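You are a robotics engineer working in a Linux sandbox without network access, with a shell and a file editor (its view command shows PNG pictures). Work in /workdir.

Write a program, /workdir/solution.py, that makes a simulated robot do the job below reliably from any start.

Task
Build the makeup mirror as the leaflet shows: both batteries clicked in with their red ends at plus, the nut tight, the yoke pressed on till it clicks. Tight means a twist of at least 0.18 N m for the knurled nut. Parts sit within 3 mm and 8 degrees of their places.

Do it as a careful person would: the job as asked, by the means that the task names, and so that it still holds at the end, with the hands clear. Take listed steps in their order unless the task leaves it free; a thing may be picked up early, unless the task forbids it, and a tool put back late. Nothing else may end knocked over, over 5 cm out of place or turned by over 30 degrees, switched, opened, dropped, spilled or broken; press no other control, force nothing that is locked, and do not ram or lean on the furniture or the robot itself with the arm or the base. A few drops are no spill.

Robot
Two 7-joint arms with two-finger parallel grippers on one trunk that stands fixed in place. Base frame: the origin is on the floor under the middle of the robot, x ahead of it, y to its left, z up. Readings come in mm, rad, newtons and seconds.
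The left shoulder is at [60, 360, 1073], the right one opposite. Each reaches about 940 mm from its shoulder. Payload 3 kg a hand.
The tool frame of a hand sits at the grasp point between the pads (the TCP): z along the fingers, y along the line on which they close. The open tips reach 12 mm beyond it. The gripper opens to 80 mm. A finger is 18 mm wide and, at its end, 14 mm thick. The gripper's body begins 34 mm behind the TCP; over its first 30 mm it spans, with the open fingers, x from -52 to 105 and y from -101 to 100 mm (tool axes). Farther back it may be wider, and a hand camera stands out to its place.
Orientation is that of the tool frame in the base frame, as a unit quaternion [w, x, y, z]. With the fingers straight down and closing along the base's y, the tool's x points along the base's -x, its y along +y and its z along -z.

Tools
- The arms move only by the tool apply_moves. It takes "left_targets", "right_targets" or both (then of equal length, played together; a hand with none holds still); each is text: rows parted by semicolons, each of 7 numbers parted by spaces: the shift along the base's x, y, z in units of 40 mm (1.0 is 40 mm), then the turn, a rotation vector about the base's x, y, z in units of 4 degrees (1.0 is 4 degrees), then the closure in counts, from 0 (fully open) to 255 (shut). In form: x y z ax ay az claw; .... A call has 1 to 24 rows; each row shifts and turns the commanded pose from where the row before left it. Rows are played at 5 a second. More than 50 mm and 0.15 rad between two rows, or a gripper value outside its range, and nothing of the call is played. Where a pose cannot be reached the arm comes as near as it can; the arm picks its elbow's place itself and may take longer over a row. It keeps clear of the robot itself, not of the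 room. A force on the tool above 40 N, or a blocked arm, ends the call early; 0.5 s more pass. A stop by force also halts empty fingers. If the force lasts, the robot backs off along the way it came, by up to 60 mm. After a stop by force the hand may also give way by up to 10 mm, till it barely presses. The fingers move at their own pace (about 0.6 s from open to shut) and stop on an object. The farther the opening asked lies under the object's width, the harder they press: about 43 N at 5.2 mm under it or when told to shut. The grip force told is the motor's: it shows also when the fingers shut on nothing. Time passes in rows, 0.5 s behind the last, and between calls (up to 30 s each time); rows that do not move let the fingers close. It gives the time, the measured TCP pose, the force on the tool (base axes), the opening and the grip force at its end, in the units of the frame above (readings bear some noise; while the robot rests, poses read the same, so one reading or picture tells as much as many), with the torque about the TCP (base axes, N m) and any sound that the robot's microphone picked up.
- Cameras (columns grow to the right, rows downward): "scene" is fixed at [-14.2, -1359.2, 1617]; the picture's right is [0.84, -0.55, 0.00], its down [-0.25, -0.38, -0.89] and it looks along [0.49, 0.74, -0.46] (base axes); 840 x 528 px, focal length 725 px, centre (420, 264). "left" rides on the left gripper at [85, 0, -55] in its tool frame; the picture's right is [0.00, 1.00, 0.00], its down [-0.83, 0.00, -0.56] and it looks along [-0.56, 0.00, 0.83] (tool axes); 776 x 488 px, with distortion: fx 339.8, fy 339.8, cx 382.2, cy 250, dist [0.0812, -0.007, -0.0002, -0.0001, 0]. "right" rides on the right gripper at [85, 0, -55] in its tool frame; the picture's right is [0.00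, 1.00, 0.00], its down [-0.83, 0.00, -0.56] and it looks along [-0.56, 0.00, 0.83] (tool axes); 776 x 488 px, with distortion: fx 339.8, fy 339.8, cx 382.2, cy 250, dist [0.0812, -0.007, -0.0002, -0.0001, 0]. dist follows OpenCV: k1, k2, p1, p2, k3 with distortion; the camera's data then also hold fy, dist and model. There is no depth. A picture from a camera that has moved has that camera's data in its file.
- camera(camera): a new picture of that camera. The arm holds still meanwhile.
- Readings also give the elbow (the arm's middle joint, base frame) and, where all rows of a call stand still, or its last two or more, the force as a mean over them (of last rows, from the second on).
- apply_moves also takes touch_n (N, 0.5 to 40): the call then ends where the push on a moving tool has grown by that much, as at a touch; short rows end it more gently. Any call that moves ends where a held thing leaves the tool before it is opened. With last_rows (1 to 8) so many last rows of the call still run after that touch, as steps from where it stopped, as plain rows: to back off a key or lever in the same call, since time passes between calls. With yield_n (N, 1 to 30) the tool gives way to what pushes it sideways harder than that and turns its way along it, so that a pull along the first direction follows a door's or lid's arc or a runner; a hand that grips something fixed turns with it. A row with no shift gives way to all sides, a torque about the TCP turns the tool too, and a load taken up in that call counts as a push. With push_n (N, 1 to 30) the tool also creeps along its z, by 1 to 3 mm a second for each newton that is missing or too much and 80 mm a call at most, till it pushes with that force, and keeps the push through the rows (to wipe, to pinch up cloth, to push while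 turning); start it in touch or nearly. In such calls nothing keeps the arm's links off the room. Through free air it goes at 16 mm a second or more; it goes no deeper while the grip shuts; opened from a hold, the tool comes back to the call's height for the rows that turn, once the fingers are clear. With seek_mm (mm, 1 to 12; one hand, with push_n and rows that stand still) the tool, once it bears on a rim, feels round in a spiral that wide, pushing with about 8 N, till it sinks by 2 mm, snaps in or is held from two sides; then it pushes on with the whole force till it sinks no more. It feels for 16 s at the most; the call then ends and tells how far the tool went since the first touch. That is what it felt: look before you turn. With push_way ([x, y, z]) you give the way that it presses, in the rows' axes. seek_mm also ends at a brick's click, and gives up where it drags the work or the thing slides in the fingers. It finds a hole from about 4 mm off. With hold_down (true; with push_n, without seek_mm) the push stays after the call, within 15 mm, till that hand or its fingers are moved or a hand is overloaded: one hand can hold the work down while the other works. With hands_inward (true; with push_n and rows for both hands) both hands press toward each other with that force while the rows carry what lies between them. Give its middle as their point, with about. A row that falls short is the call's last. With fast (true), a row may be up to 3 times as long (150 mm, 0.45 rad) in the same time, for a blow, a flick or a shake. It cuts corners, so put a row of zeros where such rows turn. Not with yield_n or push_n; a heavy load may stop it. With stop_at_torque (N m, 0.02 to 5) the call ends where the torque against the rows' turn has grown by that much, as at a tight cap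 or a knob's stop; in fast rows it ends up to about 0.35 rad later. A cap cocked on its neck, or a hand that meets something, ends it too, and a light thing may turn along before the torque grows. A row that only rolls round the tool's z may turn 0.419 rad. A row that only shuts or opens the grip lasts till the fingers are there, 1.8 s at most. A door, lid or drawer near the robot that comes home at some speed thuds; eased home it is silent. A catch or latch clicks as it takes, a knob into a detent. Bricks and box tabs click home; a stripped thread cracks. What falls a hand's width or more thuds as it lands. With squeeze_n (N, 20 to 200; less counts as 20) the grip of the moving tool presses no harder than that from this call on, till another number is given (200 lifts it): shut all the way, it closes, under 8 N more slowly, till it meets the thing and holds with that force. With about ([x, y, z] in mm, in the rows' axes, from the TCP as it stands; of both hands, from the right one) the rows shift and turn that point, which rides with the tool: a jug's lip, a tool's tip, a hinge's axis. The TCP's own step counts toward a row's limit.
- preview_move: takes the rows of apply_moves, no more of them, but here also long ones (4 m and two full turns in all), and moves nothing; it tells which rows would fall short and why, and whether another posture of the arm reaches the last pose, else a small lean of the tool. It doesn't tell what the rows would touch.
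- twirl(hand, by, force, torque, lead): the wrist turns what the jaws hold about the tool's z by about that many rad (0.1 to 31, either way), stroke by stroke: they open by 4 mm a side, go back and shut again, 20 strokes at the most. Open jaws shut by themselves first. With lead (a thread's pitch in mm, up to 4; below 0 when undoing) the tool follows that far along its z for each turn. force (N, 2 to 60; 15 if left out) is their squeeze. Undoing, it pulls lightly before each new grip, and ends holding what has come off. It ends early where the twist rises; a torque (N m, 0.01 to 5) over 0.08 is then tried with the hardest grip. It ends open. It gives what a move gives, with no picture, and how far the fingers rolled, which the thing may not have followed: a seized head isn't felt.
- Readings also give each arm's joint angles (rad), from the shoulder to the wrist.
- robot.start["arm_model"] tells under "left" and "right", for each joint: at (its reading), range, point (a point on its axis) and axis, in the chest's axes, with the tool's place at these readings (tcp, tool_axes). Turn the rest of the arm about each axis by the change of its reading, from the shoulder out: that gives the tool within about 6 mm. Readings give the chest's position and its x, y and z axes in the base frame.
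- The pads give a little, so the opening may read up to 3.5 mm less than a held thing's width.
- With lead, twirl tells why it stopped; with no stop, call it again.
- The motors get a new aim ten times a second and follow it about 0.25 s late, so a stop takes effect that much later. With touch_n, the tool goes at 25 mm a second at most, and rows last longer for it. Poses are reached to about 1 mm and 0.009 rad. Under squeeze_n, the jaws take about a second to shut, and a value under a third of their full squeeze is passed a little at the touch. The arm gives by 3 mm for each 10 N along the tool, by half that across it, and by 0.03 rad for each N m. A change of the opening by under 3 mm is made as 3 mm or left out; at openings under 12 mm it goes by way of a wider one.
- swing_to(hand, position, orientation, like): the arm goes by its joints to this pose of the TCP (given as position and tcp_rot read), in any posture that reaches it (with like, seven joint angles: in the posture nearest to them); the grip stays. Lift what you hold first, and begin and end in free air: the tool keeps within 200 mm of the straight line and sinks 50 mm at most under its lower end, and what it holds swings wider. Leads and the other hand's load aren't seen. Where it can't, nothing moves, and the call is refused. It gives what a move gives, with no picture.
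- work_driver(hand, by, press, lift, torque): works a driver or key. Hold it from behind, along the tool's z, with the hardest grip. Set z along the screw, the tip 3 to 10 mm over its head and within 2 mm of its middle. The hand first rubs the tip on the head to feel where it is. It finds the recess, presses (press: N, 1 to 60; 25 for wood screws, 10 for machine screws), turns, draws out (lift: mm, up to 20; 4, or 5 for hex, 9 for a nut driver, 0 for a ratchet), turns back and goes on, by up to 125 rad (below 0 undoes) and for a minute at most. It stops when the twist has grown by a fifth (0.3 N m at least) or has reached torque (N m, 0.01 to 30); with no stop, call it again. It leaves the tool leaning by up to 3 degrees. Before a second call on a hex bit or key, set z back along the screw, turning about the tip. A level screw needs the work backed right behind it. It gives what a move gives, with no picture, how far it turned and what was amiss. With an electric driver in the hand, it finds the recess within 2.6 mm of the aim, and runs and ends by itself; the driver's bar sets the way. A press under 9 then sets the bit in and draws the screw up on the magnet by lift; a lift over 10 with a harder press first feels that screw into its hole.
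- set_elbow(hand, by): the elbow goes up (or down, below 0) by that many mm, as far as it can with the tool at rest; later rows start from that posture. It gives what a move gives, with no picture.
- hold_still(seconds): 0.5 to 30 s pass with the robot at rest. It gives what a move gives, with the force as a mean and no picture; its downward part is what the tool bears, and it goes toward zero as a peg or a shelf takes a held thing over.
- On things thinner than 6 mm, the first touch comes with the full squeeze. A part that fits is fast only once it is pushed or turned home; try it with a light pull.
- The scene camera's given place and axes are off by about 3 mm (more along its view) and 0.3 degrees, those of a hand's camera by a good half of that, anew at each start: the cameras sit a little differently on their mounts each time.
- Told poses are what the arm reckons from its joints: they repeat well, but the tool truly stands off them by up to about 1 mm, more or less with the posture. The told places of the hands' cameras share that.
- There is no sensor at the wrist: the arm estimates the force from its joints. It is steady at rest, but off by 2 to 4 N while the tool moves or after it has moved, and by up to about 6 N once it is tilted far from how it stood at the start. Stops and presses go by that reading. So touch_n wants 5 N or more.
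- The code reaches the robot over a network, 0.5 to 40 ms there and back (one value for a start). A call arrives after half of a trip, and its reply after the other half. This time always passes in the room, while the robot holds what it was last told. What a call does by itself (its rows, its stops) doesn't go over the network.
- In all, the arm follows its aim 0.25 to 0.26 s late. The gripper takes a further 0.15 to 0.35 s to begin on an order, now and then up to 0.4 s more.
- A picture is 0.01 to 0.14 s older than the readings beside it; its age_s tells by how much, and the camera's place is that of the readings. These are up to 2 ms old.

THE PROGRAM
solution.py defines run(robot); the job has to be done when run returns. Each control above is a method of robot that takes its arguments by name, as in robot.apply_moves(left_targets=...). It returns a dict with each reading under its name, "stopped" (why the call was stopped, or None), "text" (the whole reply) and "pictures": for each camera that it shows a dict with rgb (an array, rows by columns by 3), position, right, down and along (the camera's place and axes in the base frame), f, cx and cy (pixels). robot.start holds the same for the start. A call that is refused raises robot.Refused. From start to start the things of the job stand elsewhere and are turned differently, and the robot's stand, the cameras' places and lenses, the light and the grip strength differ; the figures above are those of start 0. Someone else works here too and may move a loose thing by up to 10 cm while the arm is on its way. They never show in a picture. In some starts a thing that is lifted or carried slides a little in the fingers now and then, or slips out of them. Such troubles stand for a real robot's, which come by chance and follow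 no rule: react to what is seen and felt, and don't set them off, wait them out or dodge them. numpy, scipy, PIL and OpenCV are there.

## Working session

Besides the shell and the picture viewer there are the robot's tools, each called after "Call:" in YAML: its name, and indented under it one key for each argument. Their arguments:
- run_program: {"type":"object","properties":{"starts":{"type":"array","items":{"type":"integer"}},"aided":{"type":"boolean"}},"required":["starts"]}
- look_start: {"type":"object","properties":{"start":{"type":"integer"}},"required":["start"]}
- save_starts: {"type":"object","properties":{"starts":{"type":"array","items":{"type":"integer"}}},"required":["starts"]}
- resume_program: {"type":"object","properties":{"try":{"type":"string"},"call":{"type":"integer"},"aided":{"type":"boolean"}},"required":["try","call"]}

Start 0 reads:
time_s: 0.0
left_position: [616.3, 176.7, 1062.2]
left_tcp_rot: [0.0, -0.001, 1.0, 0.0]
left_ft_force: [0.0, 0.0, 0.0]
left_wrist_torque: [0.0, 0.0, 0.0]
left_grip_width: 80.1
left_finger_force: 0.0
left_joint angles: [0.206, 0.12, 0.117, 1.939, -0.017, 1.08, 0.332]
left_elbow: [175.1, 326.0, 1376.9]
right_position: [444.9, -256.2, 1091.4]
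right_tcp_rot: [0.001, -0.001, 1.0, -0.001]
right_ft_force: [0.0, 0.0, 0.0]
right_wrist_torque: [0.0, 0.0, 0.0]
right_grip_width: 80.1
right_finger_force: 0.1
right_joint angles: [0.148, -0.476, 0.105, 2.498, 0.051, 1.119, 0.218]
right_elbow: [-12.9, -362.0, 1390.9]
chest position: [0.1, 0.1, 1073.0]
chest axes: [[1.0, -0.0002, 0.0], [0.0002, 1.0, 0.0], [0.0, 0.0, 1.0]]
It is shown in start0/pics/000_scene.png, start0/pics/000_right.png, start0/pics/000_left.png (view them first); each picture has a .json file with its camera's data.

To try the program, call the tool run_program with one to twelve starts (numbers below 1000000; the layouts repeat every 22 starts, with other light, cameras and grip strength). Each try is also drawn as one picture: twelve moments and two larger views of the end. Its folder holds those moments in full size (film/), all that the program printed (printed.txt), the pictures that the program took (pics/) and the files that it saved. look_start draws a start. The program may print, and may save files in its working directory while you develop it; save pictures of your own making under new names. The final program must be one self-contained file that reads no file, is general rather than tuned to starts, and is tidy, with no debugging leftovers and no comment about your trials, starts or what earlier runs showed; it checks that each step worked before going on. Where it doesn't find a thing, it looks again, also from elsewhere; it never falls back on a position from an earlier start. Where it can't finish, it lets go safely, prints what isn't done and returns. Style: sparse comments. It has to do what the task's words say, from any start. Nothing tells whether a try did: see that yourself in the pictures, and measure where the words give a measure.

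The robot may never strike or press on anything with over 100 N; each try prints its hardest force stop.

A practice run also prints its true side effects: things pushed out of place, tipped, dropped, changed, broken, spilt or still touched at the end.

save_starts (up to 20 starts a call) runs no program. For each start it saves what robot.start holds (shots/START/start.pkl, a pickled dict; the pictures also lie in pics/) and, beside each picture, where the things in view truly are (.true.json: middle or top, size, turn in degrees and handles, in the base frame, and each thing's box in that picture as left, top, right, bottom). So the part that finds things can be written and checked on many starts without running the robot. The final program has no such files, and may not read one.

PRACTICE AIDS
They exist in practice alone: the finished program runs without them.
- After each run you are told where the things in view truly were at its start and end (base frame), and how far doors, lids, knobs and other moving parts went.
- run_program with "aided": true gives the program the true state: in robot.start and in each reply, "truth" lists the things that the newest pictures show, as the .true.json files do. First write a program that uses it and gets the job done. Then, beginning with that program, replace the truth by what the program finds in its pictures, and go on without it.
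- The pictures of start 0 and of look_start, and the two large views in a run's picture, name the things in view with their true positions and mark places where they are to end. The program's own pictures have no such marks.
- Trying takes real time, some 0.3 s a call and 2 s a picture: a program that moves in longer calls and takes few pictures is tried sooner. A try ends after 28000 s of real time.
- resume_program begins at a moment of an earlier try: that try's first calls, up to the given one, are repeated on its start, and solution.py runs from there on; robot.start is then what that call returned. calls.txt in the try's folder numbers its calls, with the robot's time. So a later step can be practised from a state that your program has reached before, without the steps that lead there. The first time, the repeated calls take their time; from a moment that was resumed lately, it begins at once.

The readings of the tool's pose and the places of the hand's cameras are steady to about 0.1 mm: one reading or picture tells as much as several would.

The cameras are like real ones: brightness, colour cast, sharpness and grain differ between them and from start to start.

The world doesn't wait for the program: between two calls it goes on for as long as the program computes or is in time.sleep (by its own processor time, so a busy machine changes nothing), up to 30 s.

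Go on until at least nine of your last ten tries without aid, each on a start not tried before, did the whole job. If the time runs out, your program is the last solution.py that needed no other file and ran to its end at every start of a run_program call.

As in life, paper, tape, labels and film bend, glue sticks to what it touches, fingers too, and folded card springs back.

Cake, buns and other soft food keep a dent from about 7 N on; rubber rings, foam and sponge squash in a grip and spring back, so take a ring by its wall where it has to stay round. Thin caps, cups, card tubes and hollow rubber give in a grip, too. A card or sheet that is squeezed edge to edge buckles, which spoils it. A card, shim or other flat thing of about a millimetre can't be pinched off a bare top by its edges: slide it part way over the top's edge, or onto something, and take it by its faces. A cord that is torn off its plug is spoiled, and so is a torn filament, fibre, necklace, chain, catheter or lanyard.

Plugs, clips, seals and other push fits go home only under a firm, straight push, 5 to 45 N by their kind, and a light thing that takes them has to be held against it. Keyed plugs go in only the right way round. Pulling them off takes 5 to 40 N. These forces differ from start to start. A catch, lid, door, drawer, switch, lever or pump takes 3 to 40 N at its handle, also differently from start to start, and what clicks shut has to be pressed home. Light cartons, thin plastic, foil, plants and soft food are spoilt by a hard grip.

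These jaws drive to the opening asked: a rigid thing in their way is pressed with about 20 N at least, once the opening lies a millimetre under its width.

```bash
cd /workdir; ls -laR . | head -50; cat start0/pics/*.json; nproc; free -g
```

```text
.:
total 16
drwxr-xr-x  4 agent agent 4096 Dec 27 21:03 .
drwxr-xr-x 22 root  root  4096 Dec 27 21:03 ..
drwxr-xr-x  2 agent agent 4096 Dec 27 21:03 pics
drwxr-xr-x  3 agent agent 4096 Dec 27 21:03 start0

./pics:
total 8
drwxr-xr-x 2 agent agent 4096 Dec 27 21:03 .
drwxr-xr-x 4 agent agent 4096 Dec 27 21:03 ..

./start0:
total 12
drwxr-xr-x 3 agent agent 4096 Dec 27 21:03 .
drwxr-xr-x 4 agent agent 4096 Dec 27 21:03 ..
drwxr-xr-x 2 agent agent 4096 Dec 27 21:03 pics

./start0/pics:
total 1448
drwxr-xr-x 2 agent agent   4096 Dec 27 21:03 .
drwxr-xr-x 3 agent agent   4096 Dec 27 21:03 ..
-rw-r--r-- 1 agent agent    271 Jan  1  1970 000_left.json
-rw-r--r-- 1 agent agent 482689 Jan  1  1970 000_left.png
-rw-r--r-- 1 agent agent    273 Jan  1  1970 000_right.json
-rw-r--r-- 1 agent agent 417091 Jan  1  1970 000_right.png
-rw-r--r-- 1 agent agent    195 Jan  1  1970 000_scene.json
-rw-r--r-- 1 agent agent 560127 Jan  1  1970 000_scene.png
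{"position": [530.3, 177.1, 1116.2], "right": [-0.0002, 1.0, 0.0012], "down": [0.826, -0.0005, 0.5638], "along": [0.5638, 0.0011, -0.826], "f": 339.8, "cx": 382.2, "cy": 250.0, "fy": 339.8, "dist": [0.0812, -0.007, -0.0002, -0.0001, 0], "model": "radial", "age_s": 0.042}{"position": [360.6, -257.1, 1146.1], "right": [-0.0001, 1.0, -0.0011], "down": [0.8258, 0.0007, 0.564], "along": [0.564, -0.0008, -0.8258], "f": 339.8, "cx": 382.2, "cy": 250.0, "fy": 339.8, "dist": [0.0812, -0.007, -0.0002, -0.0001, 0], "model": "radial", "age_s": 0.038}{"position": [-14.2, -1359.2, 1617.0], "right": [0.8369, -0.5474, 0.0], "down": [-0.2507, -0.3833, -0.889], "along": [0.4866, 0.744, -0.458], "f": 725.3, "cx": 420.0, "cy": 264.0, "age_s": 0.041}2
               total        used        free      shared  buff/cache   available
Mem:               3           0           3           0           0           3
Swap:              0           0           0
```

View /workdir/start0/pics/000_scene.png

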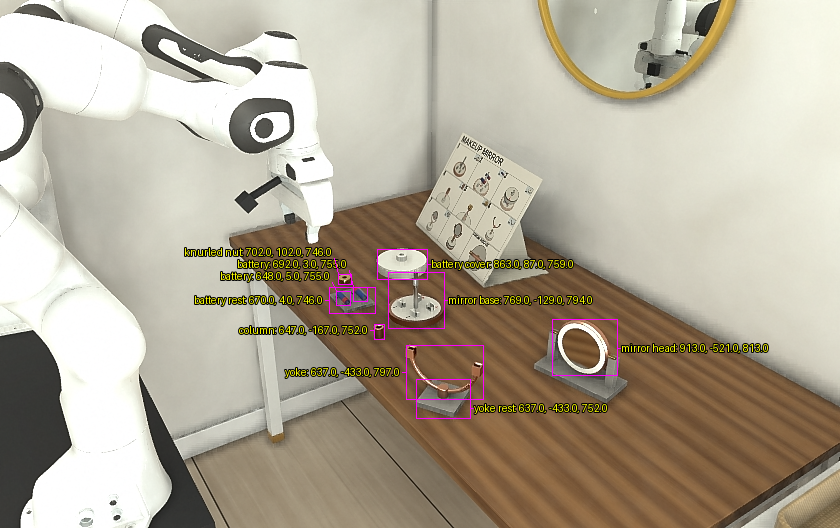

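View /workdir/start0/pics/000_right.png

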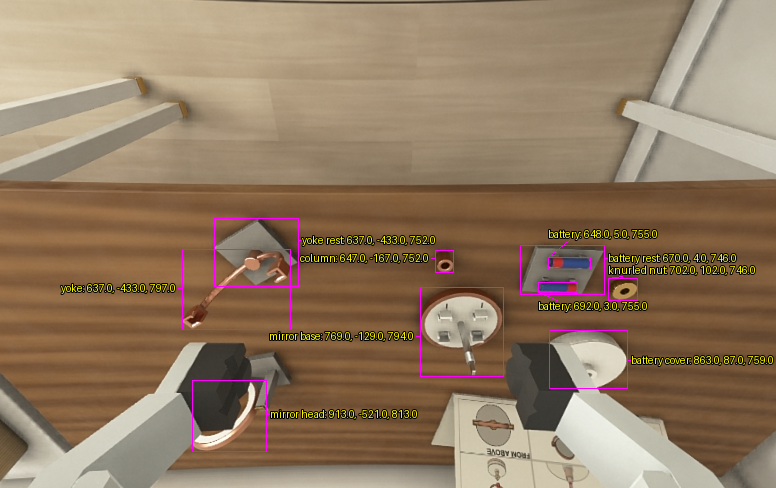

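View /workdir/start0/pics/000_left.png

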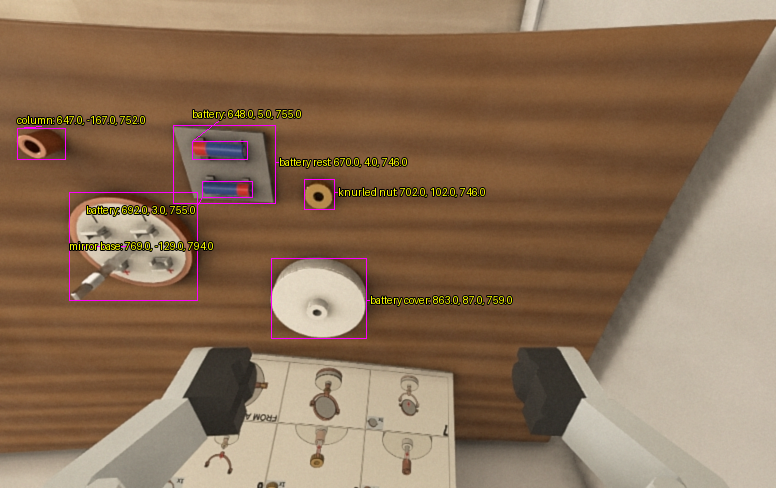

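Call:
save_starts:
  starts: [0,1,2,3,4,5,6,7,8,9,10,11,12,13,14,15,16,17,18,19]

```text
shots/0: start.pkl, pics/000_scene.true.json, pics/000_right.true.json, pics/000_left.true.json
shots/1: start.pkl, pics/000_scene.true.json, pics/000_right.true.json, pics/000_left.true.json
shots/2: start.pkl, pics/000_scene.true.json, pics/000_right.true.json, pics/000_left.true.json
shots/3: start.pkl, pics/000_scene.true.json, pics/000_right.true.json, pics/000_left.true.json
shots/4: start.pkl, pics/000_scene.true.json, pics/000_right.true.json, pics/000_left.true.json
shots/5: start.pkl, pics/000_scene.true.json, pics/000_right.true.json, pics/000_left.true.json
shots/6: start.pkl, pics/000_scene.true.json, pics/000_right.true.json, pics/000_left.true.json
shots/7: start.pkl, pics/000_scene.true.json, pics/000_right.true.json, pics/000_left.true.json
shots/8: start.pkl, pics/000_scene.true.json, pics/000_right.true.json, pics/000_left.true.json
shots/9: start.pkl, pics/000_scene.true.json, pics/000_right.true.json, pics/000_left.true.json
shots/10: start.pkl, pics/000_scene.true.json, pics/000_right.true.json, pics/000_left.true.json
shots/11: start.pkl, pics/000_scene.true.json, pics/000_right.true.json, pics/000_left.true.json
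shots/12: start.pkl, pics/000_scene.true.json, pics/000_right.true.json, pics/000_left.true.json
shots/13: start.pkl, pics/000_scene.true.json, pics/000_right.true.json, pics/000_left.true.json
shots/14: start.pkl, pics/000_scene.true.json, pics/000_right.true.json, pics/000_left.true.json
shots/15: start.pkl, pics/000_scene.true.json, pics/000_right.true.json, pics/000_left.true.json
shots/16: start.pkl, pics/000_scene.true.json, pics/000_right.true.json, pics/000_left.true.json
shots/17: start.pkl, pics/000_scene.true.json, pics/000_right.true.json, pics/000_left.true.json
shots/18: start.pkl, pics/000_scene.true.json, pics/000_right.true.json, pics/000_left.true.json
shots/19: start.pkl, pics/000_scene.true.json, pics/000_right.true.json, pics/000_left.true.json
```

```bash
cd /workdir; python3 -c "
from PIL import Image
im=Image.open('start0/pics/000_scene.png').crop((400,120,560,300)).resize((1280,1440),Image.LANCZOS); im.save('/tmp/a.png')"; python3 -c "import cv2,scipy,numpy,sys;print(cv2.__version__,scipy.__version__,numpy.__version__,sys.version)"; pip list 2>/dev/null
```

```text
4.12.0 1.16.1 2.3.5 3.13.15 (main, Aug  5 2026, 12:25:43) [GCC 15.3.0]
```

View /tmp/a.png

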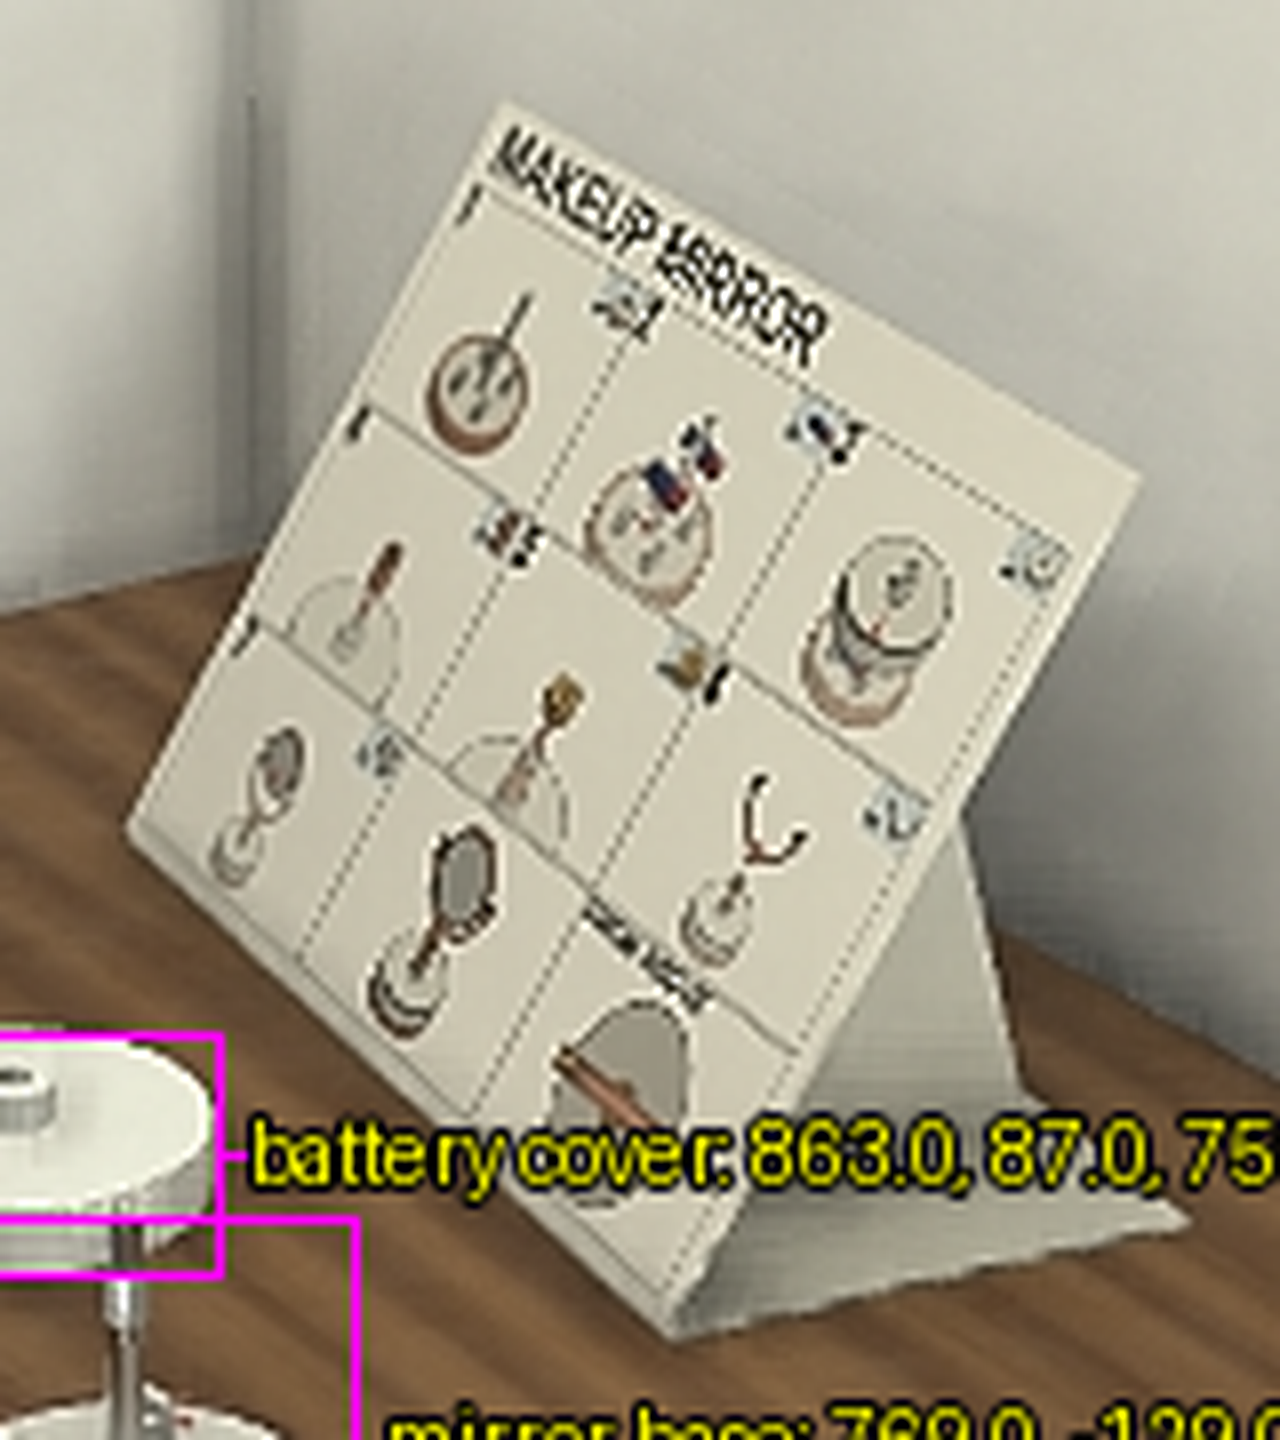

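```bash
cd /workdir; ls -R shots/0; cat shots/0/pics/000_scene.true.json; python3 -c "
import pickle
s=pickle.load(open('shots/0/start.pkl','rb'))
for k,v in s.items():
    if k=='pictures':
        for c,p in v.items(): print(c,{a:(b if a!='rgb' else b.shape) for a,b in p.items()})
    else: print(k,repr(v))
"
```

```text
shots/0:
pics
start.pkl

shots/0/pics:
000_left.json
000_left.png
000_left.true.json
000_right.json
000_right.png
000_right.true.json
000_scene.json
000_scene.png
000_scene.true.json
{"time_s": 0.0, "things": [{"name": "mirror base", "centre": [769.0, -129.0, 794.0], "size": [130.0, 130.0, 109.0], "yaw": 3.0, "tilt": 0, "foot_top_z": [740.0, 849.0], "box": [388, 272, 444, 328]}, {"name": "battery cover", "centre": [863.0, 87.0, 759.0], "size": [130.0, 130.0, 39.0], "yaw": 119.0, "tilt": 0, "foot_top_z": [740.0, 779.0], "box": [377, 249, 427, 279]}, {"name": "column", "centre": [647.0, -167.0, 752.0], "size": [22.0, 22.0, 25.0], "yaw": -60.0, "tilt": 0, "foot_top_z": [740.0, 765.0], "box": [374, 324, 384, 339]}, {"name": "mirror head", "centre": [913.0, -521.0, 813.0], "size": [144.0, 16.0, 116.0], "yaw": -76.0, "tilt": 0, "foot_top_z": [755.0, 871.0], "box": [552, 319, 617, 375]}, {"name": "battery", "centre": [648.0, 5.0, 755.0], "size": [50.0, 14.0, 14.0], "yaw": -93.0, "tilt": 9, "foot_top_z": [747.0, 763.0], "box": [336, 291, 350, 305]}, {"name": "battery", "centre": [692.0, 3.0, 755.0], "size": [50.0, 14.0, 14.0], "yaw": 87.0, "tilt": 9, "foot_top_z": [747.0, 763.0], "box": [353, 287, 367, 301]}, {"name": "knurled nut", "centre": [702.0, 102.0, 746.0], "size": [32.0, 32.0, 12.0], "yaw": 33.0, "tilt": 0, "foot_top_z": [740.0, 752.0], "box": [338, 274, 351, 284]}, {"name": "yoke", "centre": [637.0, -433.0, 797.0], "size": [153.0, 22.0, 91.0], "yaw":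 -58.0, "tilt": 0, "foot_top_z": [752.0, 843.0], "box": [406, 345, 483, 399]}, {"name": "battery rest", "centre": [670.0, 4.0, 746.0], "size": [90.0, 80.0, 13.0], "yaw": -93.0, "tilt": 0, "foot_top_z": [740.0, 753.0], "box": [329, 287, 375, 313]}, {"name": "yoke rest", "centre": [637.0, -433.0, 752.0], "size": [80.0, 80.0, 25.0], "yaw": -58.0, "tilt": 0, "foot_top_z": [740.0, 765.0], "box": [416, 379, 470, 418]}]}stopped None
text 'time_s: 0.0\nleft_position: [616.3, 176.7, 1062.2]\nleft_tcp_rot: [0.0, -0.001, 1.0, 0.0]\nleft_ft_force: [0.0, 0.0, 0.0]\nleft_wrist_torque: [0.0, 0.0, 0.0]\nleft_grip_width: 80.1\nleft_finger_force: 0.0\nleft_joint angles: [0.206, 0.12, 0.117, 1.939, -0.017, 1.08, 0.332]\nleft_elbow: [175.1, 326.0, 1376.9]\nright_position: [444.9, -256.2, 1091.4]\nright_tcp_rot: [0.001, -0.001, 1.0, -0.001]\nright_ft_force: [0.0, 0.0, 0.0]\nright_wrist_torque: [0.0, 0.0, 0.0]\nright_grip_width: 80.1\nright_finger_force: 0.1\nright_joint angles: [0.148, -0.476, 0.105, 2.498, 0.051, 1.119, 0.218]\nright_elbow: [-12.9, -362.0, 1390.9]\nchest position: [0.1, 0.1, 1073.0]\nchest axes: [[1.0, -0.0002, 0.0], [0.0002, 1.0, 0.0], [0.0, 0.0, 1.0]]'
time_s 0.0
left_position [616.3, 176.7, 1062.2]
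left_tcp_rot [0.0, -0.001, 1.0, 0.0]
left_ft_force [0.0, 0.0, 0.0]
left_wrist_torque [0.0, 0.0, 0.0]
left_grip_width 80.1
left_finger_force 0.0
left_joint angles [0.206, 0.12, 0.117, 1.939, -0.017, 1.08, 0.332]
left_elbow [175.1, 326.0, 1376.9]
right_position [444.9, -256.2, 1091.4]
right_tcp_rot [0.001, -0.001, 1.0, -0.001]
right_ft_force [0.0, 0.0, 0.0]
right_wrist_torque [0.0, 0.0, 0.0]
right_grip_width 80.1
right_finger_force 0.1
right_joint angles [0.148, -0.476, 0.105, 2.498, 0.051, 1.119, 0.218]
right_elbow [-12.9, -362.0, 1390.9]
chest position [0.1, 0.1, 1073.0]
chest axes [[1.0, -0.0002, 0.0], [0.0002, 1.0, 0.0], [0.0, 0.0, 1.0]]
scene {'position': array([  -14.2, -1359.2,  1617. ]), 'right': array([ 0.8369, -0.5474,  0.    ]), 'down': array([-0.2507, -0.3833, -0.889 ]), 'along': array([ 0.4866,  0.744 , -0.458 ]), 'f': 725.3, 'cx': 420.0, 'cy': 264.0, 'age_s': 0.041, 'rgb': (528, 840, 3)}
right {'position': array([ 360.6, -257.1, 1146.1]), 'right': array([-1.0e-04,  1.0e+00, -1.1e-03]), 'down': array([8.258e-01, 7.000e-04, 5.640e-01]), 'along': array([ 5.640e-01, -8.000e-04, -8.258e-01]), 'f': 339.8, 'cx': 382.2, 'cy': 250.0, 'fy': 339.8, 'dist': array([ 0.0812, -0.007 , -0.0002, -0.0001,  0.    ]), 'model': 'radial', 'age_s': 0.038, 'rgb': (488, 776, 3)}
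left {'position': array([ 530.3,  177.1, 1116.2]), 'right': array([-2.0e-04,  1.0e+00,  1.2e-03]), 'down': array([ 8.260e-01, -5.000e-04,  5.638e-01]), 'along': array([ 0.5638,  0.0011, -0.826 ]), 'f': 339.8, 'cx': 382.2, 'cy': 250.0, 'fy': 339.8, 'dist': array([ 0.0812, -0.007 , -0.0002, -0.0001,  0.    ]), 'model': 'radial', 'age_s': 0.042, 'rgb': (488, 776, 3)}
arm_model {'left': {'at': [0.20612, 0.1213, 0.11641, 1.93993, -0.01658, 1.08088, 0.33091], 'range': [[-2.86234, 2.86234], [-1.72788, 1.72788], [-2.86234, 2.86234], [0.10472, 3.03687], [-2.86234, 2.86234], [-0.57596, 3.12414], [-3.64774, 2.07694]], 'point': [[60.0, 360.0, 0.0], [60.0, 360.0, 0.0], [97.4, 352.2, 313.7], [175.1, 326.1, 303.8], [532.9, 205.3, 196.0], [532.9, 205.3, 196.0], [616.2, 176.9, 89.1]], 'axis': [[0.0, 0.0, -1.0], [0.2047, 0.9788, 0.0], [-0.1184, 0.0248, -0.9927], [0.3162, 0.9486, -0.014], [-0.8352, 0.2853, 0.4702], [0.3236, 0.9462, 0.0006], [-0.0007, -0.0004, 1.0]], 'slides': [False, False, False, False, False, False, False], 'tcp': [616.3, 176.9, -10.9], 'tool_axes': [[-1.0, -0.0013, -0.0007], [-0.0013, 1.0, 0.0004], [0.0007, 0.0004, -1.0]]}, 'right': {'at': [0.14888, -0.47647, 0.10455, 2.49669, 0.05079, 1.11893, 0.21834], 'range': [[-2.86234, 2.86234], [-1.72788, 1.72788], [-2.86234, 2.86234], [0.10472, 3.03687], [-2.86234, 2.86234], [-0.57596, 3.12414], [-3.64774, 2.07694]], 'point': [[60.0, -360.0, 0.0], [60.0, -360.0, 0.0], [-83.3, -381.5, 280.8], [-12.5, -362.2, 318.4], [359.0, -275.1, 225.2], [359.0, -275.1, 225.2], [445.0, -256.1, 118.2]], 'axis': [[0.0, 0.0, 1.0], [-0.1484, 0.9889, 0.0], [-0.4536, -0.0681, 0.8886], [-0.2393, 0.9698, -0.0479], [0.8785, 0.1953, -0.4359], [-0.218, 0.9759, -0.0021], [0.0011, -0.0019, -1.0]], 'slides': [False, False, False, False, False, False, False],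 'tcp': [445.1, -256.3, 18.2], 'tool_axes': [[-1.0, -0.0014, -0.0011], [-0.0014, 1.0, -0.0019], [0.0011, -0.0019, -1.0]]}}
```

Call:
save_starts:
  starts: [20,21,22,23,24,25,26,27,28,29,30,31,32,33,34,35,36,37,38,39]

```text
shots/20: start.pkl, pics/000_scene.true.json, pics/000_right.true.json, pics/000_left.true.json
shots/21: start.pkl, pics/000_scene.true.json, pics/000_right.true.json, pics/000_left.true.json
shots/22: start.pkl, pics/000_scene.true.json, pics/000_right.true.json, pics/000_left.true.json
shots/23: start.pkl, pics/000_scene.true.json, pics/000_right.true.json, pics/000_left.true.json
shots/24: start.pkl, pics/000_scene.true.json, pics/000_right.true.json, pics/000_left.true.json
shots/25: start.pkl, pics/000_scene.true.json, pics/000_right.true.json, pics/000_left.true.json
shots/26: start.pkl, pics/000_scene.true.json, pics/000_right.true.json, pics/000_left.true.json
shots/27: start.pkl, pics/000_scene.true.json, pics/000_right.true.json, pics/000_left.true.json
shots/28: start.pkl, pics/000_scene.true.json, pics/000_right.true.json, pics/000_left.true.json
shots/29: start.pkl, pics/000_scene.true.json, pics/000_right.true.json, pics/000_left.true.json
shots/30: start.pkl, pics/000_scene.true.json, pics/000_right.true.json, pics/000_left.true.json
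shots/31: start.pkl, pics/000_scene.true.json, pics/000_right.true.json, pics/000_left.true.json
shots/32: start.pkl, pics/000_scene.true.json, pics/000_right.true.json, pics/000_left.true.json
shots/33: start.pkl, pics/000_scene.true.json, pics/000_right.true.json, pics/000_left.true.json
shots/34: start.pkl, pics/000_scene.true.json, pics/000_right.true.json, pics/000_left.true.json
shots/35: start.pkl, pics/000_scene.true.json, pics/000_right.true.json, pics/000_left.true.json
shots/36: start.pkl, pics/000_scene.true.json, pics/000_right.true.json, pics/000_left.true.json
shots/37: start.pkl, pics/000_scene.true.json, pics/000_right.true.json, pics/000_left.true.json
shots/38: start.pkl, pics/000_scene.true.json, pics/000_right.true.json, pics/000_left.true.json
shots/39: start.pkl, pics/000_scene.true.json, pics/000_right.true.json, pics/000_left.true.json
```

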